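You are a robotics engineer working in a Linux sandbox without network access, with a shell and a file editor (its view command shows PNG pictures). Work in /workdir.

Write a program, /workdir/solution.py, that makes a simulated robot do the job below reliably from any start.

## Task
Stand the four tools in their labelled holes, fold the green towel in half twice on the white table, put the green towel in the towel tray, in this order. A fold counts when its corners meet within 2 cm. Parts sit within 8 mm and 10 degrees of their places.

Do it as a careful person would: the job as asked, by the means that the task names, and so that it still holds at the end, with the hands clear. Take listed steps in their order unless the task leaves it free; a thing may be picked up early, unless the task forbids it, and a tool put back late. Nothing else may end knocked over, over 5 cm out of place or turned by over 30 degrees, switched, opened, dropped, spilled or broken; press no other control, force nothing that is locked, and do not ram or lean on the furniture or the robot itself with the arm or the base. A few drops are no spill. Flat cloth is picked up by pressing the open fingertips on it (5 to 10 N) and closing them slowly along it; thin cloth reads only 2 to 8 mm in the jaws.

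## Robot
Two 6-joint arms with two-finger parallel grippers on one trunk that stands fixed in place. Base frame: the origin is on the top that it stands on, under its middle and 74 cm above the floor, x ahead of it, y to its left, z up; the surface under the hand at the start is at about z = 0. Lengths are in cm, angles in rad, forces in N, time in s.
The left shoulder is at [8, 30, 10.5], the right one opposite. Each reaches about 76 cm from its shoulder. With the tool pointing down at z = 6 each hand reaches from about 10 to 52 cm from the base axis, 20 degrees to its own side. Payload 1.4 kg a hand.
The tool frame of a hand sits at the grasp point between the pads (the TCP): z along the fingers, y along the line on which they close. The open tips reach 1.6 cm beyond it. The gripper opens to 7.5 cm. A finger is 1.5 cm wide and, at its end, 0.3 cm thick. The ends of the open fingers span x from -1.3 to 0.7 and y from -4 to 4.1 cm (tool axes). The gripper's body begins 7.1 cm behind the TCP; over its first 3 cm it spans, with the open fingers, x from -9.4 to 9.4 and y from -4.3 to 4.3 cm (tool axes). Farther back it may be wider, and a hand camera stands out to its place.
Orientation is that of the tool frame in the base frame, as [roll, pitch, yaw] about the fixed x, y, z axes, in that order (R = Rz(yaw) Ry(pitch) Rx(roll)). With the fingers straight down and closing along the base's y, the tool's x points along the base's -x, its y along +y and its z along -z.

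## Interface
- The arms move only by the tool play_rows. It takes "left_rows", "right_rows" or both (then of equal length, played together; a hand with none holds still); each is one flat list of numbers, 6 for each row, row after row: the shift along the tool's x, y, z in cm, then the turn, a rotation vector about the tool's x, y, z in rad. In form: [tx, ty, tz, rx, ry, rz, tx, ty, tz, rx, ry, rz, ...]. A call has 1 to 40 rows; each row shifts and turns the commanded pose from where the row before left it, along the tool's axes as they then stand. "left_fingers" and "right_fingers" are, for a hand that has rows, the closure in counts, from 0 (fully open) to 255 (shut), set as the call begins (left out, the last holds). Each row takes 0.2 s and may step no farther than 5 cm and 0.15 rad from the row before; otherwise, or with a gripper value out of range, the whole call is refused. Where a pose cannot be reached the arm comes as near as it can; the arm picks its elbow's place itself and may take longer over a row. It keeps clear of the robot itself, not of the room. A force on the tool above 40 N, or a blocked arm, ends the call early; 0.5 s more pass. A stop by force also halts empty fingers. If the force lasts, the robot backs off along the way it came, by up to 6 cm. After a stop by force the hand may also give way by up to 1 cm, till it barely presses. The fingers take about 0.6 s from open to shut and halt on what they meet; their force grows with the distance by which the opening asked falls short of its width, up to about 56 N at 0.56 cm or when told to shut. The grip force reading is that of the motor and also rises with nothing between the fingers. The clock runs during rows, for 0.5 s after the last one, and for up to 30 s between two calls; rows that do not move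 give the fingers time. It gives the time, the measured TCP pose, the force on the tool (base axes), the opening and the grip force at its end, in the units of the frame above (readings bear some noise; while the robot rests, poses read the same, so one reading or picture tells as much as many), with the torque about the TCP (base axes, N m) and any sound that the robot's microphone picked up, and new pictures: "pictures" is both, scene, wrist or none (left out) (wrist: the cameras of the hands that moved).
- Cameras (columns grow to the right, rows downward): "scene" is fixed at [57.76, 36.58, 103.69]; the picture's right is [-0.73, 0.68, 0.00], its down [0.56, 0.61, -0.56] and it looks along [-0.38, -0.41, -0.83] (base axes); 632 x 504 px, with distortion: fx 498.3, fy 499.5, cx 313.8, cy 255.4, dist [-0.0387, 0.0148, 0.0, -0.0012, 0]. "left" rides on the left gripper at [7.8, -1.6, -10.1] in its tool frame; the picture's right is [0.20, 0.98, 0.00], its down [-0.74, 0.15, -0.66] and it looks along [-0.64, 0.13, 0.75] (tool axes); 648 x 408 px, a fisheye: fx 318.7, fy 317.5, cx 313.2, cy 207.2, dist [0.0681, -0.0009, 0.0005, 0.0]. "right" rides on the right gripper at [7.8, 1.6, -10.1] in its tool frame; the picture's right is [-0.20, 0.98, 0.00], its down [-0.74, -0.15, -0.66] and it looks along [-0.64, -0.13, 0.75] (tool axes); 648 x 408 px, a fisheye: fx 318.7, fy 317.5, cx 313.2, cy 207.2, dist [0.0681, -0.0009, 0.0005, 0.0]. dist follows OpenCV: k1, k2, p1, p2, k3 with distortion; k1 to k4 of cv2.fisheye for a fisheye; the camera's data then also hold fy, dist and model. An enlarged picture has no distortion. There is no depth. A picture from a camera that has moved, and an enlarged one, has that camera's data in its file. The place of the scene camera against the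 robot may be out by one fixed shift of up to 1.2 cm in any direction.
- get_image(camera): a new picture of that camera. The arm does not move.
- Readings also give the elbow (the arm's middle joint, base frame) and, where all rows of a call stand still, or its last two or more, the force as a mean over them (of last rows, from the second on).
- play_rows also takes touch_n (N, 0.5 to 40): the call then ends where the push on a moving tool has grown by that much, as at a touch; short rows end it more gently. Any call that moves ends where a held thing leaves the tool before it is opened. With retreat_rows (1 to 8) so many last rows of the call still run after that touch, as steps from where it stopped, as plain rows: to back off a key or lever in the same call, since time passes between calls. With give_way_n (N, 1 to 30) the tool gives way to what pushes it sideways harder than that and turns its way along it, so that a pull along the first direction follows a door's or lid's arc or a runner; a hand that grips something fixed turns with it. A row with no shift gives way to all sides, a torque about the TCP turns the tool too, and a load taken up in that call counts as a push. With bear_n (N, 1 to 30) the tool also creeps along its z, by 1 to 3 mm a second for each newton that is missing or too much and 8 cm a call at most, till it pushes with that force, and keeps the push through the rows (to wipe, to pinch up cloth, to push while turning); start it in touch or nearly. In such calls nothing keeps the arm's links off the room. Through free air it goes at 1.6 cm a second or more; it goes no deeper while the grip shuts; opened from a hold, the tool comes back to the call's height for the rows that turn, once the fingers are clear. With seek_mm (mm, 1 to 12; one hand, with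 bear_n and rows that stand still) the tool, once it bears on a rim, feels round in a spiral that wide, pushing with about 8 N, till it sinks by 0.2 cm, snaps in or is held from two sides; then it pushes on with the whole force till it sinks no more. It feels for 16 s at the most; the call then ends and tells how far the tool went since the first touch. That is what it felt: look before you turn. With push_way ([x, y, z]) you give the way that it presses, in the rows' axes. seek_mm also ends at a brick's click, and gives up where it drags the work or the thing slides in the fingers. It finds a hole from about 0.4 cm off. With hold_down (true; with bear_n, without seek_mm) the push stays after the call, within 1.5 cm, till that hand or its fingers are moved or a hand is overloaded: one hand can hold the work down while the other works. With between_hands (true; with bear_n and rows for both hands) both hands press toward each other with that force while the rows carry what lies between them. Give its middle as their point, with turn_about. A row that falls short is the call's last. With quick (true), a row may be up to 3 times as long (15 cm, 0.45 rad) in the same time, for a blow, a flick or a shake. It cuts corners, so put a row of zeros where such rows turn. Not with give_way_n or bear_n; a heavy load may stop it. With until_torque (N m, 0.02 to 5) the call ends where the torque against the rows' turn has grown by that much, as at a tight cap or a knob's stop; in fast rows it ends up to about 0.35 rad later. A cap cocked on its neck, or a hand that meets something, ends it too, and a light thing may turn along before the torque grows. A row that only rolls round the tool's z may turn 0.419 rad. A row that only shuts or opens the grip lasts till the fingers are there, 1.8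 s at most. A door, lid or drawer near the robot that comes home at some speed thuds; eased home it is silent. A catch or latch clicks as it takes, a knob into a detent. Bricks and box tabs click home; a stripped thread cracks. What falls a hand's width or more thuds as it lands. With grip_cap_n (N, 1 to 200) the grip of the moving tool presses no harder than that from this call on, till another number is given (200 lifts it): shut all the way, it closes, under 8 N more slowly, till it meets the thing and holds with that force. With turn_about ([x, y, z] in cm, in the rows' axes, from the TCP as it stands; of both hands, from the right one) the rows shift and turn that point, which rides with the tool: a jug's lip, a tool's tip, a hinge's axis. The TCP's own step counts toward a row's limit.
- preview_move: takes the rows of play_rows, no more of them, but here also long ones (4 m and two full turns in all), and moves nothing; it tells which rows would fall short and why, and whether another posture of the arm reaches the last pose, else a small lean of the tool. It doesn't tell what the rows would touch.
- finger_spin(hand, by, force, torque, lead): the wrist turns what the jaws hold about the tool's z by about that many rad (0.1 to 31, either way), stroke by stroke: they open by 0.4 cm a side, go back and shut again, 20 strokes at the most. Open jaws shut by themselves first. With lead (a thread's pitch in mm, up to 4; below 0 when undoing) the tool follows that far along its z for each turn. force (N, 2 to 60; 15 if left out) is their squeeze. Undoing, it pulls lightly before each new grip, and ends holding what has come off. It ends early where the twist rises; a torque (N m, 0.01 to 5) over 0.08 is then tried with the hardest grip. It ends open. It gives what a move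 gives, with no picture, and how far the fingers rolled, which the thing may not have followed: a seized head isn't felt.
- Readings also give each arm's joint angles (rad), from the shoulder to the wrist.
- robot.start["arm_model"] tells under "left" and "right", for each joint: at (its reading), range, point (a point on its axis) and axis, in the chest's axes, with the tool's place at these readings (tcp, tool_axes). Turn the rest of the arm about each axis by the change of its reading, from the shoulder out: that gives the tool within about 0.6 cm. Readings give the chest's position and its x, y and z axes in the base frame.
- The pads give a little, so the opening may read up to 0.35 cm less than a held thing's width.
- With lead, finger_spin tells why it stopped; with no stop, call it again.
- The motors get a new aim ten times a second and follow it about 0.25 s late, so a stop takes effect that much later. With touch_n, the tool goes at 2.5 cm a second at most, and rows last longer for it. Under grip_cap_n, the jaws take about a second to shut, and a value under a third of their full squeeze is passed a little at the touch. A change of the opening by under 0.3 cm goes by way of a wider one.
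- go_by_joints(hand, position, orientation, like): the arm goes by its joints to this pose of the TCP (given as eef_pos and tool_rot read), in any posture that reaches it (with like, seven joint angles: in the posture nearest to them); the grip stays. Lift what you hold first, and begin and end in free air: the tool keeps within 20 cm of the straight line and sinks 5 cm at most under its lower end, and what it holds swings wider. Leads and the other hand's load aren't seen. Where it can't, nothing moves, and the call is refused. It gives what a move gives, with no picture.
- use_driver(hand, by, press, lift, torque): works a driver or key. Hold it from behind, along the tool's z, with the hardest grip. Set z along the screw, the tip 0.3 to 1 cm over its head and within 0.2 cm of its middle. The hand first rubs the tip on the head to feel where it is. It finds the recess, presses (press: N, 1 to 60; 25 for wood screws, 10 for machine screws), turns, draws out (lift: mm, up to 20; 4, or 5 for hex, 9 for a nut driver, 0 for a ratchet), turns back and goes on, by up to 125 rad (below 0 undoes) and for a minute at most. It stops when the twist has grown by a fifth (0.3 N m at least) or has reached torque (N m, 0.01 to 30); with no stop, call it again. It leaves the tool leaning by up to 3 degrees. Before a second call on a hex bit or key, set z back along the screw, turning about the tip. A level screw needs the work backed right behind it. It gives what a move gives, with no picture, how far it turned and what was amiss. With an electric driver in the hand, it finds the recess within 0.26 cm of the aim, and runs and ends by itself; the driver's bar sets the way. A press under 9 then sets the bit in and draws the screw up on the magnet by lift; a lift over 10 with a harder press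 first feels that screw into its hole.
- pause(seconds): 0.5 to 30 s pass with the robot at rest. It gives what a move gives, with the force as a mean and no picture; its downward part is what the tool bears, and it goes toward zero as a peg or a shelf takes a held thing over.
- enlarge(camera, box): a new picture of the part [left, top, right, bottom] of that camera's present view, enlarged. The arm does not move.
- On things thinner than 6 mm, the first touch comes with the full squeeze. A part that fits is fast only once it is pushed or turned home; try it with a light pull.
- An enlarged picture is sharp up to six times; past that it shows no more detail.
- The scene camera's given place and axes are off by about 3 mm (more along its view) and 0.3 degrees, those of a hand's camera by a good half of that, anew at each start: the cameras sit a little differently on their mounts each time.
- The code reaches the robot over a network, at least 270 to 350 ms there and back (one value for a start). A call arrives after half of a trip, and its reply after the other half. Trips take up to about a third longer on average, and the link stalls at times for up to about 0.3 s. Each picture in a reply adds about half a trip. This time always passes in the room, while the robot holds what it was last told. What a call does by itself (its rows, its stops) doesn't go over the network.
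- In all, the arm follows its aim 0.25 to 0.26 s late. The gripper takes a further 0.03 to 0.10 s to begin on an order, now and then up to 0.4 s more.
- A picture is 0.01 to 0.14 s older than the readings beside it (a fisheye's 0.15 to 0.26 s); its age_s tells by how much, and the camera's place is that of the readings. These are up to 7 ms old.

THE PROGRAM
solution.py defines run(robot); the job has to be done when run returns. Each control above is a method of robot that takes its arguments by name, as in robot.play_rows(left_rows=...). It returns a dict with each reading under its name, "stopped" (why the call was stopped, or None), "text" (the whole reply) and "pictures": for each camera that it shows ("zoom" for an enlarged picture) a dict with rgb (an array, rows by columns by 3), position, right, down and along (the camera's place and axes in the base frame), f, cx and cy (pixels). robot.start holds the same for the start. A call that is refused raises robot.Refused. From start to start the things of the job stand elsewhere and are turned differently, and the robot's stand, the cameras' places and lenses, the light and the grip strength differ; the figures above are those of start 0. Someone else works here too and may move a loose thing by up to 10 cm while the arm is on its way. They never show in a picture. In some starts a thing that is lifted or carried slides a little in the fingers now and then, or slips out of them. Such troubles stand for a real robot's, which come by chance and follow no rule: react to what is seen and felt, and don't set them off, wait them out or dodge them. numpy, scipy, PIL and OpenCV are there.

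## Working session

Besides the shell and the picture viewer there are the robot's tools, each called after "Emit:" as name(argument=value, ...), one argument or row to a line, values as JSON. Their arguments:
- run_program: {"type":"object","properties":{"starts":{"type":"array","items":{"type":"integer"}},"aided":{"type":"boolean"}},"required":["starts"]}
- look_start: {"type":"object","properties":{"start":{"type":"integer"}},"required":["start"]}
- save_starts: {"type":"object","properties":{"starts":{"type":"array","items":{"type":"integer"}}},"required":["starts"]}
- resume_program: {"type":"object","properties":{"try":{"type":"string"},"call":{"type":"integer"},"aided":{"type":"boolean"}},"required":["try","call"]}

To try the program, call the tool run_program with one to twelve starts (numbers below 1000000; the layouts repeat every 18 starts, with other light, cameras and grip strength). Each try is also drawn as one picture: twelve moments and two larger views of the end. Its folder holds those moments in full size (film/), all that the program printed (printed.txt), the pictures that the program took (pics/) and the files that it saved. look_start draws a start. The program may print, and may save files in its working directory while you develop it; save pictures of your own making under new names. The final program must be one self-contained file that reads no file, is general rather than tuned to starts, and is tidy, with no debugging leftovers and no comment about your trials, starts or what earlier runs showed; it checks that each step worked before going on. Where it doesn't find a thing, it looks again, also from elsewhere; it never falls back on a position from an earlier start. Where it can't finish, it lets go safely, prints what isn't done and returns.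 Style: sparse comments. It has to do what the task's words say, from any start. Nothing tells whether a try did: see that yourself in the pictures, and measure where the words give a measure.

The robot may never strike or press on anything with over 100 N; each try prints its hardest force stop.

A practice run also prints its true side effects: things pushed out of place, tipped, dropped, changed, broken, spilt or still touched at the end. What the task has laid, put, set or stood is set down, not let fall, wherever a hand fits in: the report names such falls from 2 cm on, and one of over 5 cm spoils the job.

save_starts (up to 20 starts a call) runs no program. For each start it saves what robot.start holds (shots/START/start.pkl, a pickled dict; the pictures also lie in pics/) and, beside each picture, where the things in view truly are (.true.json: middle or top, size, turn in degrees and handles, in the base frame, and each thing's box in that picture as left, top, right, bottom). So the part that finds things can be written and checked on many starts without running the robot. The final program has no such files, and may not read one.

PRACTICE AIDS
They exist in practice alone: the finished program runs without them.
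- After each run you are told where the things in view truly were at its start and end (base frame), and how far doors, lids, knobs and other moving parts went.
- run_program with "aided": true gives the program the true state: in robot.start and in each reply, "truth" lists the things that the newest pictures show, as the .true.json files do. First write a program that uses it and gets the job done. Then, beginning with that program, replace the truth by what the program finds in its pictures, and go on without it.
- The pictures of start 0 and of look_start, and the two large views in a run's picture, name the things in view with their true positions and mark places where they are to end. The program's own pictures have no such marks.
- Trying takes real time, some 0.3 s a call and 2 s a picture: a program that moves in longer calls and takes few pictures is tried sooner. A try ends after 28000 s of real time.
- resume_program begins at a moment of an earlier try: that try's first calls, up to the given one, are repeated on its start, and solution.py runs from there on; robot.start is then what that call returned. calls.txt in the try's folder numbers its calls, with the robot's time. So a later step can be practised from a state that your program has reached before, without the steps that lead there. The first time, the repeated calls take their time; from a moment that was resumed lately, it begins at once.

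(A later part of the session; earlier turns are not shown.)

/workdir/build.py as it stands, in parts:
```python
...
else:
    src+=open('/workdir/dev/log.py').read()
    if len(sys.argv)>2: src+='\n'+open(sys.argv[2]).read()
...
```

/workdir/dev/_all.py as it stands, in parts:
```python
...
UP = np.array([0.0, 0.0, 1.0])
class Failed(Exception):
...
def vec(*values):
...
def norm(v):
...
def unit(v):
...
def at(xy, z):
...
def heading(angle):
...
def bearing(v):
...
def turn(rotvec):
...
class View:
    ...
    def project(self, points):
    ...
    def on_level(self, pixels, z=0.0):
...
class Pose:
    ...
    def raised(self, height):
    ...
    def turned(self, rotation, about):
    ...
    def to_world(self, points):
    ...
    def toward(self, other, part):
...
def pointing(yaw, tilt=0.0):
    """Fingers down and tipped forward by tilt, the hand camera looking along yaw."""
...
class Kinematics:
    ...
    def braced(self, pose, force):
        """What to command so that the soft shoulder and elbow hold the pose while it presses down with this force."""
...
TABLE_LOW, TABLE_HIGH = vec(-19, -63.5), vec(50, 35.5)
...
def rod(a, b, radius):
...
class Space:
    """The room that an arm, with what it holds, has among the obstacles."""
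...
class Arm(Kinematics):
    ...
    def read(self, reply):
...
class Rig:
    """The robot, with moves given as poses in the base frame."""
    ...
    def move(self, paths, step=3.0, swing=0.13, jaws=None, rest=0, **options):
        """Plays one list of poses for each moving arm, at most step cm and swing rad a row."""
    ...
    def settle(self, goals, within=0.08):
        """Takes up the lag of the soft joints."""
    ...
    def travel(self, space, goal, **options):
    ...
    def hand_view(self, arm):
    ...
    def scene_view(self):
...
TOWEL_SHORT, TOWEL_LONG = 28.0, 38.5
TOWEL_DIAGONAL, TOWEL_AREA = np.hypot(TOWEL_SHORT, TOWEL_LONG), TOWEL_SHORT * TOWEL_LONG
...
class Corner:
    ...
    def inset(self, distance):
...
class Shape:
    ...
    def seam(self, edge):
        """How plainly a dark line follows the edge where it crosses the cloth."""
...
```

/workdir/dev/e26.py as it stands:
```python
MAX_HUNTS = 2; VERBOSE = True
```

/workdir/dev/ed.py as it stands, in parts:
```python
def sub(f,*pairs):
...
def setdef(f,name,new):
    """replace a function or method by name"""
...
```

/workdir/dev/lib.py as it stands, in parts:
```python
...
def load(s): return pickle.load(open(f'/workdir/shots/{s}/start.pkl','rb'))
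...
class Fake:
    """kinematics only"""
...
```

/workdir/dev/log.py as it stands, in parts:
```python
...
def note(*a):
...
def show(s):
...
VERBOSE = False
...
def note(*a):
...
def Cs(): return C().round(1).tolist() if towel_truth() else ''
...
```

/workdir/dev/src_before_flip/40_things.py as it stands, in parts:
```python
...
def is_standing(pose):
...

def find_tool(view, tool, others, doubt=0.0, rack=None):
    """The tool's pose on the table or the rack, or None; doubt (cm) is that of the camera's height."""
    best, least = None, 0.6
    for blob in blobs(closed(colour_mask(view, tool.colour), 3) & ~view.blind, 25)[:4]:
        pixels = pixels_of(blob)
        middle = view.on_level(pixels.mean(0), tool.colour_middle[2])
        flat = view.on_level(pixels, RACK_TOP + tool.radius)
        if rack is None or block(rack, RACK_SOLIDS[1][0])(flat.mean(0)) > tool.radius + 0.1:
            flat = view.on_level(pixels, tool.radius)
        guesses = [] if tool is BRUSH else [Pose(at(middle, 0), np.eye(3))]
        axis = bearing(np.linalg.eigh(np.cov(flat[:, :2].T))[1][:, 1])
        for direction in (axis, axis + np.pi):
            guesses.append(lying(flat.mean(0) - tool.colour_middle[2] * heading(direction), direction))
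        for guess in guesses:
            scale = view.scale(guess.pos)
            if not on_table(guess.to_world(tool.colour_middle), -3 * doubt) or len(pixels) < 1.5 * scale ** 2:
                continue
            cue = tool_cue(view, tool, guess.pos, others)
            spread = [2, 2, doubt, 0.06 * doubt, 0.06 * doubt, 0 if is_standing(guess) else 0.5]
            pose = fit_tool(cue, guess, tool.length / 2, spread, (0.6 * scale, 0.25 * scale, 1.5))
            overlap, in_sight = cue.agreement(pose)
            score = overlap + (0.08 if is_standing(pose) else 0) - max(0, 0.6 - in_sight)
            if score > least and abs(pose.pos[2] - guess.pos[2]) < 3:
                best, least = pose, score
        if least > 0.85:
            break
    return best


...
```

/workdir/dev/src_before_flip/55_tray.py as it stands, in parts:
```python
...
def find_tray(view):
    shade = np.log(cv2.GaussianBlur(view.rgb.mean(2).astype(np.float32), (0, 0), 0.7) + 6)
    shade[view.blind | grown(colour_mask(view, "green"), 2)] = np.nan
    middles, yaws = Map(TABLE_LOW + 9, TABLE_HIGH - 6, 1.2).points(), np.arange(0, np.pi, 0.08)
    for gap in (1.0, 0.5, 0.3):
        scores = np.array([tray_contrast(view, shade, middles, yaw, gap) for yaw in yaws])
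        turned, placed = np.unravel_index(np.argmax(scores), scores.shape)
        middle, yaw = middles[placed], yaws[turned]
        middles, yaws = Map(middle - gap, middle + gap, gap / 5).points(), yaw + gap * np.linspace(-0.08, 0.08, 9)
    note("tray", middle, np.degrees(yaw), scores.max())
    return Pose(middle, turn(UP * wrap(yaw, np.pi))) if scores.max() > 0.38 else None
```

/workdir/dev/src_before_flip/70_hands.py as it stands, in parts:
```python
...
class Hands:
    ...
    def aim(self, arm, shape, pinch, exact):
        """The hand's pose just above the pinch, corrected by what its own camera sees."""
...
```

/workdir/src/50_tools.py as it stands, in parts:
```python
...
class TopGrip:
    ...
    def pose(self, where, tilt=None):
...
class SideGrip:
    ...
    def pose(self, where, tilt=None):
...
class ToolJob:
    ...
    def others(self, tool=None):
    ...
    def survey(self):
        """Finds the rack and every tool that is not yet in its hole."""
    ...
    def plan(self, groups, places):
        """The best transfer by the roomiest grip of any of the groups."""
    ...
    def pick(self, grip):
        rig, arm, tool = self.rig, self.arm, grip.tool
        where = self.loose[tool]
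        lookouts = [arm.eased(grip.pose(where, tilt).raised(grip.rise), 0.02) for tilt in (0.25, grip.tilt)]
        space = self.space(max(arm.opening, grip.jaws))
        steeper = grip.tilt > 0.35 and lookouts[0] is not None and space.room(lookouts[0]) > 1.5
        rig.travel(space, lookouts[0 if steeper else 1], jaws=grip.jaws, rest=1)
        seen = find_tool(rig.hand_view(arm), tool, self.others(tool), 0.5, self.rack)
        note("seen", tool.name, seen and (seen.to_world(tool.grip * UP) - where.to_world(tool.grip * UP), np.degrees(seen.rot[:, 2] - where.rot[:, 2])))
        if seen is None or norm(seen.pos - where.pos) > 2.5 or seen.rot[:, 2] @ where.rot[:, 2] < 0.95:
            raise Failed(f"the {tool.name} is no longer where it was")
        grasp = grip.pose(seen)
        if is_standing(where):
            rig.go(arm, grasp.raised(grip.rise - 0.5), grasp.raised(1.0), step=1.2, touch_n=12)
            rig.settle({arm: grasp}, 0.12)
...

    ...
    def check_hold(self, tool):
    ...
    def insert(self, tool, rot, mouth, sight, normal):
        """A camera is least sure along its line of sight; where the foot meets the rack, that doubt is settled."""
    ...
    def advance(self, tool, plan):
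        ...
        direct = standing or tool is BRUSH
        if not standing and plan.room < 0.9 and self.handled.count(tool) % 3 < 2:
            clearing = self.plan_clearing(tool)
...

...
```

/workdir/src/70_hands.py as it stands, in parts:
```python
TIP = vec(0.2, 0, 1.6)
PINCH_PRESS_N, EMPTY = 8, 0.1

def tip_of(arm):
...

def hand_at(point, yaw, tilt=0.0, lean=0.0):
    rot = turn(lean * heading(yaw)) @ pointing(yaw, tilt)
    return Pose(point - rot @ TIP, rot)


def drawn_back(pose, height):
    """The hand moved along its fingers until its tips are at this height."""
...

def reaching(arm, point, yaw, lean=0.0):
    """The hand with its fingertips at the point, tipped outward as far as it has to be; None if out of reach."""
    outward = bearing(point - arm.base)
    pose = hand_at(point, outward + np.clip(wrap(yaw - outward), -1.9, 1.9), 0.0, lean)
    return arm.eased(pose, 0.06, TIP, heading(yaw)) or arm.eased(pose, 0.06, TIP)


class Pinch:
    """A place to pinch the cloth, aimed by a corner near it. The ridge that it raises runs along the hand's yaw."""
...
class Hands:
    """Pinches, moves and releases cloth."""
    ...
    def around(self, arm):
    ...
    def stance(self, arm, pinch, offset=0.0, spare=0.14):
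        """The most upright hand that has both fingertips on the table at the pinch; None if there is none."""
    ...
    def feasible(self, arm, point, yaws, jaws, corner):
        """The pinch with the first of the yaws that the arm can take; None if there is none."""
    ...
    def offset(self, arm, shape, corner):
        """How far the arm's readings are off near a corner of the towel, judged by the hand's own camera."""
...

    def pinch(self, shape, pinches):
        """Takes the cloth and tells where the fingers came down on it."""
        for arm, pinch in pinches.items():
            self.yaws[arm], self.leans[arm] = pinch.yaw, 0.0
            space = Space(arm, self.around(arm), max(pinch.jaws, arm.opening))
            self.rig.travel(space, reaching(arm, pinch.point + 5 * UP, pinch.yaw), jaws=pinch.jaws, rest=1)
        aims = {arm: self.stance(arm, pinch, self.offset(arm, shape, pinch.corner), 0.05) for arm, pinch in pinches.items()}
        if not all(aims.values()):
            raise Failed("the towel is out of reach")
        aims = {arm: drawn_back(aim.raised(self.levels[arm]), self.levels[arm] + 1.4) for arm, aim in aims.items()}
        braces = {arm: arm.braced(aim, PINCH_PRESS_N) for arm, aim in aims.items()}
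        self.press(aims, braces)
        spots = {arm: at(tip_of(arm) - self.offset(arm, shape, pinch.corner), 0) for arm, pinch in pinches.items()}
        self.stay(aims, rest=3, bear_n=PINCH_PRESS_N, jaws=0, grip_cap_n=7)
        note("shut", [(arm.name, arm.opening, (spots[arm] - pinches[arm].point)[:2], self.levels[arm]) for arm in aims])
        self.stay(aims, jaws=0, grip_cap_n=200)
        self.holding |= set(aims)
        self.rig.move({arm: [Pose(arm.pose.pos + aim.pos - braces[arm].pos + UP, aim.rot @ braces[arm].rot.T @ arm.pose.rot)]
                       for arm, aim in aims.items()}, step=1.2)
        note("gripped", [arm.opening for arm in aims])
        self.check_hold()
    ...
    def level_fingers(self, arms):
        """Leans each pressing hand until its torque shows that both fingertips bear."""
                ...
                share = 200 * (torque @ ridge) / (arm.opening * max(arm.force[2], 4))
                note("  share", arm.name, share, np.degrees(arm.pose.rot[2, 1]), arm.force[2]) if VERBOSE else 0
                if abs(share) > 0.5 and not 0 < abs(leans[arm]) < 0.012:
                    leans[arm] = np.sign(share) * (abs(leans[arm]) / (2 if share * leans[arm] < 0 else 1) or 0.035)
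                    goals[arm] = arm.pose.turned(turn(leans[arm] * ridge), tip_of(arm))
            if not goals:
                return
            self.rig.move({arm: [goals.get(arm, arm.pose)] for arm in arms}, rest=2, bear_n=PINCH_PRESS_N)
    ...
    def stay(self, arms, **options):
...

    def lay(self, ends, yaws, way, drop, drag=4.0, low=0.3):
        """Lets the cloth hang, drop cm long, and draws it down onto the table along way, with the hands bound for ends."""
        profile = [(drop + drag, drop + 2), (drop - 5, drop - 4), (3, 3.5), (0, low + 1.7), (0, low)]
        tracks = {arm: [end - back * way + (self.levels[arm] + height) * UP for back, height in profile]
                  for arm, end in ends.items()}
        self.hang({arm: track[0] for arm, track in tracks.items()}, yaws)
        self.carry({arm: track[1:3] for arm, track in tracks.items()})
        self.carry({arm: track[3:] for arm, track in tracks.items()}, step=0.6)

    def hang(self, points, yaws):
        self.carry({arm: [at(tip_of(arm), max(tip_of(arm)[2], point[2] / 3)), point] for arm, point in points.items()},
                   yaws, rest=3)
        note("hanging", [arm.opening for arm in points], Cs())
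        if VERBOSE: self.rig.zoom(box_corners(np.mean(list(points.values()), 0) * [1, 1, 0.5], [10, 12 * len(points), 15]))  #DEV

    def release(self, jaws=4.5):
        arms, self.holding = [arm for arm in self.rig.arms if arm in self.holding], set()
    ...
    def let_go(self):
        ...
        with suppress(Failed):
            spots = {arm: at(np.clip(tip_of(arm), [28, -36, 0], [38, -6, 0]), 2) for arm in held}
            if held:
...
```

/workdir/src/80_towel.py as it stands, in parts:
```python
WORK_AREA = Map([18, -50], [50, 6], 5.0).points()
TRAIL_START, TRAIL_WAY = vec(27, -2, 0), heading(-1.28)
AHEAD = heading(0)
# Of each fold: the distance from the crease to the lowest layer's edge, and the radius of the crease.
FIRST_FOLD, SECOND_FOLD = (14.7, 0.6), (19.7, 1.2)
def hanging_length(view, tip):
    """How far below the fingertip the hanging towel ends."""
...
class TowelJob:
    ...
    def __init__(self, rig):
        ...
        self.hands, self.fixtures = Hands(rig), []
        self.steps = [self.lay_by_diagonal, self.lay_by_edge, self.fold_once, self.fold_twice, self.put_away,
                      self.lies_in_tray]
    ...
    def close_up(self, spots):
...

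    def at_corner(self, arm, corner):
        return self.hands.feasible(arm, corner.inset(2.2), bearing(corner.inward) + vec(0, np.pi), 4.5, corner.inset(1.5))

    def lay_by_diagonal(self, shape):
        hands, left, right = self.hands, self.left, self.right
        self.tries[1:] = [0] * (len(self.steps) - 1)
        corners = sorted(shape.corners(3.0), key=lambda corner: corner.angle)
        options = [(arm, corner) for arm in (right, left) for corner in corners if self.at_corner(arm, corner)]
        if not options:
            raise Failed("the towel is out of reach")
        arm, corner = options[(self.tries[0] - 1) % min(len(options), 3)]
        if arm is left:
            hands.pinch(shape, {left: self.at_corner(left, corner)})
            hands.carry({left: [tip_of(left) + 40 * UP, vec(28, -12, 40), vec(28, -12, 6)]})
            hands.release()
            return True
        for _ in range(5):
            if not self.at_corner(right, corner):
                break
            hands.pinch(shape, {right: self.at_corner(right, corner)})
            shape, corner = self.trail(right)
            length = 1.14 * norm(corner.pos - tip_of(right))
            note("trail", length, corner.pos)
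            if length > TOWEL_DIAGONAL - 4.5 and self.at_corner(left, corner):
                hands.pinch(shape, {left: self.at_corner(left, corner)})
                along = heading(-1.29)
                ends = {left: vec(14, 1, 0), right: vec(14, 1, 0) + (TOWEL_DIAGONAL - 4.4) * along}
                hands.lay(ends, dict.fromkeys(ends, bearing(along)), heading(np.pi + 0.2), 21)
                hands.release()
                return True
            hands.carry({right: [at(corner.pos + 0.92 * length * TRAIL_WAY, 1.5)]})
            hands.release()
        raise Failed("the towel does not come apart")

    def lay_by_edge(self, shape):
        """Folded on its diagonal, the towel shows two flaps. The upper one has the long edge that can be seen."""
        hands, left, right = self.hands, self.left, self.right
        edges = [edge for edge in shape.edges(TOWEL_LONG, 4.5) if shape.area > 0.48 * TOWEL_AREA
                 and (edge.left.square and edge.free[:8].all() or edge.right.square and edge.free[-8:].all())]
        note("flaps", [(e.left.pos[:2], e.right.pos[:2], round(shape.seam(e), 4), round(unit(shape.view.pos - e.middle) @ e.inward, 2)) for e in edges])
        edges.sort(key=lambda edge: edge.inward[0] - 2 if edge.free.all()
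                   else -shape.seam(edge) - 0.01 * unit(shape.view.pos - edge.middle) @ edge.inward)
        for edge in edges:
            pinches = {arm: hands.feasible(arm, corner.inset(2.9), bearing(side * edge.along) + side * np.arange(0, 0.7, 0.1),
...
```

View /workdir/v/m.png

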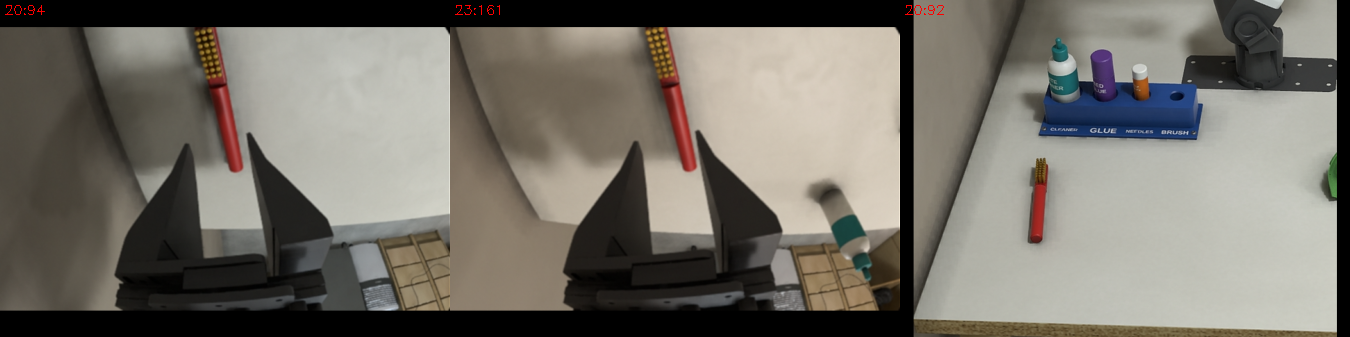

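```bash
cd /workdir && cat > /tmp/p.py <<'EOF'
import sys; sys.path.insert(0,'/workdir/dev')
from ed import *
sub('40_things.py',"def find_tool(view, tool, others, doubt=0.0, rack=None):","def find_tool(view, tool, others, doubt=0.0, rack=None, likely=UP):",
"overlap + (0.08 if is_standing(pose) else 0) -","overlap + 0.08 * pose.rot[:, 2] @ likely -")
sub('50_tools.py',"self.others(tool), 0.5, self.rack)","self.others(tool), 0.5, self.rack, where.rot[:, 2])",
"if not standing and plan.room < 0.9 and self.handled.count(tool) % 3 < 2:","if not standing and plan.room < (0.9 if self.handled.count(tool) % 3 < 2 else 0.1):")
sub('70_hands.py',"def hand_at(point, yaw, tilt=0.0, lean=0.0):\n    rot = turn(lean * heading(yaw)) @ pointing(yaw, tilt)","def hand_at(point, yaw, tilt=0.0):\n    rot = pointing(yaw, tilt)",
"def reaching(arm, point, yaw, lean=0.0):","def reaching(arm, point, yaw):","-1.9, 1.9), 0.0, lean)","-1.9, 1.9))")
setdef('70_hands.py','pinch','''
    def pinch(self, shape, pinches):
        """Takes the cloth and tells where the fingers came down on it."""
        for arm, pinch in pinches.items():
            self.yaws[arm], self.leans[arm] = pinch.yaw, 0.0
            space = Space(arm, self.around(arm), max(pinch.jaws, arm.opening))
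            self.rig.travel(space, reaching(arm, pinch.point + 5 * UP, pinch.yaw), jaws=pinch.jaws, rest=1)
        eased = self.press(pinches, {arm: self.offset(arm, shape, pinch.corner) for arm, pinch in pinches.items()})
        self.level_fingers(pinches)
        self.levels.update({arm: np.clip(tip_of(arm)[2] - 0.1, -1.2, 1.2) for arm in pinches})
        spots = {arm: at(tip_of(arm) - self.offset(arm, shape, pinch.corner), 0) for arm, pinch in pinches.items()}
        self.stay(pinches, rest=3, bear_n=PINCH_PRESS_N, jaws=0, grip_cap_n=7)
        note("shut", [(arm.name, arm.opening, (spots[arm] - pinches[arm].point)[:2], self.levels[arm], self.leans[arm]) for arm in pinches])
        self.stay(pinches, jaws=0, grip_cap_n=200)
        self.holding |= set(pinches)
        self.ease_off(eased)
        note("gripped", [arm.opening for arm in pinches], Cs())
        self.check_hold()
        return spots
''')
setdef('70_hands.py','press','''
    def press(self, pinches, offsets):
        """Presses the fingertips down. Gives for each hand the step that takes the strain off its joints again."""
        aims = {arm: self.stance(arm, pinch, offsets[arm], 0.05) for arm, pinch in pinches.items()}
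        if not all(aims.values()):
            raise Failed("the towel is out of reach")
        aims = {arm: aim.turned(turn(self.leans[arm] * heading(pinches[arm].yaw)), aim.to_world(TIP)) for arm, aim in aims.items()}
        aims = {arm: drawn_back(aim.raised(self.levels[arm]), self.levels[arm] + 1.4) for arm, aim in aims.items()}
        braces = {arm: arm.braced(aim, PINCH_PRESS_N) for arm, aim in aims.items()}
        self.rig.move({arm: [aim] for arm, aim in aims.items()}, step=1.2)
        self.rig.settle(aims, 0.15)
        self.rig.move({arm: [aim] * 4 + [aim.toward(drawn_back(braces[arm], aim.to_world(TIP)[2]), part)
                                         for part in np.linspace(0, 1, 8)] for arm, aim in aims.items()},
                      rest=2, bear_n=PINCH_PRESS_N)
        return {arm: Pose(aim.pos - braces[arm].pos + UP, aim.rot @ braces[arm].rot.T) for arm, aim in aims.items()}

    def ease_off(self, steps):
        self.rig.move({arm: [Pose(arm.pose.pos + step.pos, step.rot @ arm.pose.rot)] for arm, step in steps.items()}, step=1.2)

    def spread(self, pinches, offsets):
        """Lets go by undoing the pinch, since cloth that is merely dropped keeps the ridge."""
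        eased = self.press(pinches, offsets)
        dev_look(self, pinches, "pressed")  #DEV
        self.holding = set()
        self.stay(pinches, rest=3, bear_n=PINCH_PRESS_N, jaws={arm: pinch.jaws - 0.2 for arm, pinch in pinches.items()})
        dev_look(self, pinches, "spread")  #DEV
        self.ease_off(eased)
        self.carry({arm: [tip_of(arm) + 5 * UP] for arm in pinches}, rest=1)
        dev_look(self, pinches, "lifted")  #DEV
''')
sub('70_hands.py',"""                    goals[arm] = arm.pose.turned(turn(leans[arm] * ridge), tip_of(arm))
""","""                    goals[arm] = arm.pose.turned(turn(leans[arm] * ridge), tip_of(arm))
                    self.leans[arm] += leans[arm]
""","""                note("  share", arm.name, share, np.degrees(arm.pose.rot[2, 1]), arm.force[2]) if VERBOSE else 0
""","")
setdef('70_hands.py','carry','''
    def carry(self, tracks, yaws=None, step=2.0, **options):
        """Moves the fingertips through the points in step with each other, turning the hands on the way."""
        tracks = {arm: np.array([tip_of(arm), *points]) for arm, points in tracks.items()}
        run = np.r_[0, np.cumsum(np.max([np.linalg.norm(np.diff(t, axis=0), axis=1) for t in tracks.values()], 0))]
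        marks = np.linspace(0, run[-1], int(run[-1] / step) + 2)
        paths = {}
        for arm, track in tracks.items():
            points = np.transpose([np.interp(marks, run, axis) for axis in track.T])
            angles = np.linspace(self.yaws[arm], (yaws or self.yaws)[arm], len(marks))
            paths[arm] = [reaching(arm, point, yaw) for point, yaw in zip(points[1:], angles[1:])]
            if not all(paths[arm]):
                raise Failed(f"the {arm.name} hand cannot reach far enough")
        self.yaws.update(yaws or {})
        reply = self.rig.move(paths, step=1.5 * step, **options)
        self.check_hold()
        if reply["stopped"] and "touch_n" not in options:
            raise Failed(reply["stopped"].split(";")[0])
''')
setdef('70_hands.py','lay','''
    def lay(self, ends, yaws, way, drop, drag=4.0, low=0.3):
        """Lets the cloth hang, drop cm long, and draws it down onto the table along way, with the hands bound for ends."""
        profile = [(drop + drag, drop + 2), (drop - 5, drop - 4), (3, 3.5), (0, 2.2), (0, low)]
        tracks = {arm: [end - back * way + (self.levels[arm] + height) * UP for back, height in profile]
                  for arm, end in ends.items()}
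        self.hang({arm: track[0] for arm, track in tracks.items()}, yaws)
        self.carry({arm: track[1:3] for arm, track in tracks.items()})
        self.carry({arm: track[3:] for arm, track in tracks.items()}, step=0.6)

    def draw_in(self, ends, yaws):
        """Lets the towel hang before the table and draws it in over the edge, which unrolls its lower hem."""
        beyond = (TABLE_HIGH[0] + 5 - min(end[0] for end in ends.values())) * AHEAD
        self.hang({arm: at(end + beyond, TOWEL_SHORT - 1) for arm, end in ends.items()}, yaws)
        self.carry({arm: [at(end + beyond, 16), at(end + beyond - 7 * AHEAD, 13), end] for arm, end in ends.items()}, rest=1)
''')
sub('70_hands.py',"TIP = vec(0.2, 0, 1.6)\n","TIP, AHEAD = vec(0.2, 0, 1.6), heading(0)\n","[28, -36, 0], [38, -6, 0]","[26, -30, 0], [32, -8, 0]")
sub('80_towel.py',"TRAIL_START, TRAIL_WAY = vec(27, -2, 0), heading(-1.28)\nAHEAD = heading(0)\n","TRAIL_START, TRAIL_WAY = vec(23, -3, 0), heading(-1.38)\n",
"    def at_corner(self, arm, corner):\n        return self.hands.feasible(arm, corner.inset(2.2), bearing(corner.inward) + vec(0, np.pi), 4.5, corner.inset(1.5))",
'''    def at_corner(self, arm, corner):
        """With the finger plates facing outward if that can be, as they would catch more cloth otherwise."""
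        yaws = bearing(-corner.inward) + vec(0, 0.3, -0.3, 0.6, -0.6, np.pi, 2.8, -2.8, 2.5, -2.5)
        return self.hands.feasible(arm, corner.inset(2.0), yaws, 4.5, corner.inset(1.5))''')
setdef('80_towel.py','trail','''
    def trail(self):
        """Lets the towel hang from the right hand and draws its lowest part, a corner, onto the table."""
        hands, arm = self.hands, self.right
        hands.carry({arm: [tip_of(arm) + 8 * UP, TRAIL_START + (TOWEL_DIAGONAL + 3) * UP]}, {arm: 1.0}, step=3.0, rest=3)
        length = np.clip(hanging_length(self.rig.scene_view(), tip_of(arm)), 20, TOWEL_DIAGONAL - 3)
        note("hangs", length, Cs())
        height = min(length / 2, length - 15)
        arc = ((0, length + 5), (9, length - 3), (length - height + 8, height))
        hands.carry({arm: [TRAIL_START + out * TRAIL_WAY + up * UP for out, up in arc]}, {arm: -0.3})
        return length

    def trailing_corner(self):
        shape, tip = self.survey(), tip_of(self.right)
        show(shape)  #DEV
        hanging = rod(at(tip, 0), shape.view.on_level(shape.view.project(tip), 0), 8.0)
        corners = [corner for corner in shape.corners() if not self.hands.holding or hanging(corner.pos) > 0]
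        if not corners:
            raise Failed("no corner shows")
        return shape, min(corners, key=lambda corner: corner.pos @ TRAIL_WAY + 3 * abs(corner.angle - 1.5))
''')
setdef('80_towel.py','lay_by_diagonal','''
    def lay_by_diagonal(self, shape):
        """Hung from anywhere, the towel's lowest point is a corner; hung from that, it is the opposite one."""
        hands, left, right = self.hands, self.left, self.right
        self.tries[1:] = [0] * (len(self.steps) - 1)
        corners = sorted(shape.corners(3.0), key=lambda corner: corner.angle)
        options = [(arm, corner) for arm in (right, left) for corner in corners if self.at_corner(arm, corner)]
        if not options:
            raise Failed("the towel is out of reach")
        arm, corner = options[(self.tries[0] - 1) % min(len(options), 3)]
        hands.pinch(shape, {arm: self.at_corner(arm, corner)})
        if arm is left:
            hands.carry({left: [tip_of(left) + 40 * UP, vec(28, -12, 40), vec(28, -12, 6)]})
            hands.release()
            return True
        for attempt in range(4):
            if self.trail() > TOWEL_LONG - 2 and attempt:
                shape, corner = self.trailing_corner()
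                if self.at_corner(left, corner):
                    hands.pinch(shape, {left: self.at_corner(left, corner)})
                    return self.lay_taut()
            hands.carry({right: [at(tip_of(right) + 4 * TRAIL_WAY, 4)]})
            hands.release()
            shape, corner = self.trailing_corner()
            if attempt == 3 or not self.at_corner(right, corner):
                break
            hands.pinch(shape, {right: self.at_corner(right, corner)})
        raise Failed("the towel does not come apart")

    def lay_taut(self):
        hands, left, right = self.hands, self.left, self.right
        along, way, end, drop = heading(-1.29), heading(np.pi + 0.2), vec(14, 1, 0), 21
        start = end - (drop + 4) * way + (drop + 2) * UP
        hands.hang({left: start, right: start + min(norm(tip_of(left) - tip_of(right)), 36) * along},
                   dict.fromkeys(self.rig.arms, bearing(along)))
        hands.carry({right: [start + (TOWEL_DIAGONAL - 3.6) * along]}, step=0.5, touch_n=5)
        span = norm(tip_of(left) - tip_of(right))
        note("span", span, right.force, Cs())
        hands.lay({left: end, right: end + span * along}, None, way, drop)
        hands.release()
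        return True
''')
setdef('80_towel.py','lay_by_edge','''
    def along_edge(self, edge, swerve=0.0, shift=0.0):
        """A pinch near either end of the edge, with the ridges along it; None if one of them is out of reach."""
        pinches = {}
        for arm, corner, side in ((self.left, edge.left, 1), (self.right, edge.right, -1)):
            point = corner.pos + 1.9 * side * edge.along + (HEM + shift) * edge.inward if corner.square else corner.inset(2.9)
            yaws = bearing(side * edge.along) + side * np.linspace(0, swerve, 7)
            pinches[arm] = self.hands.feasible(arm, point, yaws, 3.4 if corner.square else 4.5, corner.inset(1.5))
        return pinches if all(pinches.values()) else None

    def lay_by_edge(self, shape):
        """Folded on its diagonal, the towel shows two flaps. The upper one has the long edge that can be seen."""
        hands, left, right = self.hands, self.left, self.right
        edges = [edge for edge in shape.edges(TOWEL_LONG, 4.5) if shape.area > 0.48 * TOWEL_AREA
                 and (edge.left.square and edge.free[:8].all() or edge.right.square and edge.free[-8:].all())]
        note("flaps", [(e.left.pos[:2], e.right.pos[:2], round(shape.seam(e), 4), round(unit(shape.view.pos - e.middle) @ e.inward, 2)) for e in edges])
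        edges.sort(key=lambda edge: -edge.clean - 2 - 0.1 * edge.inward[0] if edge.free.all()
                   else -shape.seam(edge) - 0.01 * unit(shape.view.pos - edge.middle) @ edge.inward)
        edge = next((edge for edge in edges if self.along_edge(edge, 0.6)), None)
        if edge is None:
            return False
        spots = hands.pinch(shape, self.along_edge(edge, 0.6))
        along, end = heading(-1.48), vec(42.5 if edge.inward[0] < 0 else 20.5, 1.5, 0)
        ends = {left: end, right: end + (norm(spots[left] - spots[right]) + 0.6) * along}
        yaws = {left: bearing(along), right: bearing(-along)}
        if edge.inward[0] < 0:
            hands.lay(ends, yaws, np.cross(UP, along), TOWEL_SHORT - 3, 1.5, 2.0)
        else:
            hands.draw_in({arm: end + 7 * (AHEAD + UP) for arm, end in ends.items()}, yaws)
        hands.spread({arm: Pinch(ends[arm], yaws[arm], 3.4, None) for arm in ends}, dict.fromkeys(ends, 0.0))
        return True
''')
setdef('80_towel.py','fold_once','''
    def approach(self, shape, ends, corners, way):
        """Draws the raised half toward the corners of the lying one, and tells how far the readings are off there."""
        hands, offsets = self.hands, dict.fromkeys(ends, 0.0)
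        for back, height in ((8, 7), (4, 3.5)):
            hands.carry({arm: [end + offsets[arm] - back * way + (hands.levels[arm] + height) * UP]
                         for arm, end in ends.items()}, rest=1)
            for arm in ends:
                with suppress(Failed):
                    offsets[arm] = hands.offset(arm, shape, corners[arm])
        return offsets

    def far_edge(self, shape):
        edge = max(shape.edges(TOWEL_LONG, 2.0), key=lambda edge: edge.middle[0], default=None)
        return edge if edge and edge.clean and edge.inward[0] < -0.7 else None

    def fold_once(self, shape):
        """Hangs the towel by its far edge, lays its lower half down and brings the upper half forward onto that."""
        hands, left, right = self.hands, self.left, self.right
        edge = self.far_edge(shape)
        if not (edge and shape.area > 0.66 * TOWEL_AREA and self.along_edge(edge)):
            return False
        spots = hands.pinch(shape, self.along_edge(edge))
        along, end = heading(-1.52), vec(23, 1, 11.5)
        ends = {left: end, right: end + (norm(spots[left] - spots[right]) + 0.6) * along}
        hands.draw_in(ends, {left: bearing(along), right: bearing(-along)})
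        shape = self.close_up(np.array([at(end + x * AHEAD, 0) for end in ends.values() for x in (4, 22)]))
        show(shape)  #DEV
        edge = self.far_edge(shape)
        pinches = edge and self.along_edge(edge, shift=0.6)
        if not pinches:
            hands.carry({arm: [at(end + 8 * AHEAD, 2)] for arm, end in ends.items()})
            raise Failed("the towel's lower edge does not lie straight")
        offsets = self.approach(shape, {arm: pinch.point for arm, pinch in pinches.items()},
                                {arm: pinch.corner for arm, pinch in pinches.items()}, -edge.inward)
        hands.carry({arm: [pinch.point + offsets[arm] + (hands.levels[arm] + 2.4) * UP] for arm, pinch in pinches.items()}, step=0.8)
        hands.spread(pinches, offsets)
        return True
''')
EOF
python3 /tmp/p.py && python3 - <<'EOF'
import sys; sys.path.insert(0,'/workdir/dev')
from ed import *
sub('80_towel.py',"# Of each fold:","HEM = 2.5\n# Of each fold:")
EOF
cat >> dev/log.py <<'EOF'
def dev_look(H, arms, what):
    if VERBOSE:
        for a in arms: H.rig.hand_view(a)
    note(what, [tip_of(a).round(1).tolist() for a in arms], Cs())
EOF
sed -i 's/    note("tray", middle, np.degrees(yaw), scores.max())//' src/55_tray.py && python3 - <<'EOF'
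s=open('/workdir/src/55_tray.py').read().replace("9)\n\n    return","9)\n    return"); open('/workdir/src/55_tray.py','w').write(s)
EOF
sed -i 's/MAX_HUNTS = 2/MAX_HUNTS = 3; MAX_REAL = 1500/' dev/e26.py
python3 build.py dev dev/e26.py
cat > dev/b3.py <<'EOF'
import sys; sys.path.insert(0,'/workdir/dev')
from lib import *
d=load(4); rig=Rig(Fake(d)); L,R=rig.arms
H=Hands(rig)
for a,p,y in ((L,(42.5,1.5),-1.48),(L,(44.5,1.5),-1.48),(L,(46,1.5),-1.48),(L,(44.5,-1),-1.48),(R,(45.7,-34),1.66),(R,(47,-34),1.75),(L,(20.5,1.5),-1.48),(R,(23.7,-34),1.66),(R,(40,-35),1.62)):
    s=H.stance(a,Pinch(at(p,0),y,3.4,None)); print(a.name,p,s and round(np.arccos(-s.rot[2,2]),2))
for a,p,y in ((L,(55,1,27),-1.52),(L,(55,1,16),-1.52),(R,(57,-35,27),1.62),(R,(58,-35,16),1.62),(R,(23,-3,50.6),1.0),(R,(29,-33,22),-0.3),(R,(27,-26,5),-0.3)):
    s=reaching(a,vec(*p),y); print(a.name,p,s and round(np.arccos(-s.rot[2,2]),2))
EOF
python3 dev/b3.py | tr '\n' ';'
```

```text
left (42.5, 1.5) 0.12;left (44.5, 1.5) 0.21;left (46, 1.5) 0.27;left (44.5, -1) 0.3;right (45.7, -34) 0.0;right (47, -34) 0.0;left (20.5, 1.5) 0.0;right (23.7, -34) 0.0;right (40, -35) 0.0;left (55, 1, 27) 0.98;left (55, 1, 16) 0.74;right (57, -35, 27) 0.67;right (58, -35, 16) 0.42;right (23, -3, 50.6) 1.4;right (29, -33, 22) 0.35;right (27, -26, 5) 0.0;
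```

```bash
cd /workdir && sed -i 's/at(end + beyond, TOWEL_SHORT - 1)/at(end + beyond, TOWEL_SHORT - 3)/' src/70_hands.py && python3 build.py dev dev/e26.py
```

```text
(no output)
```

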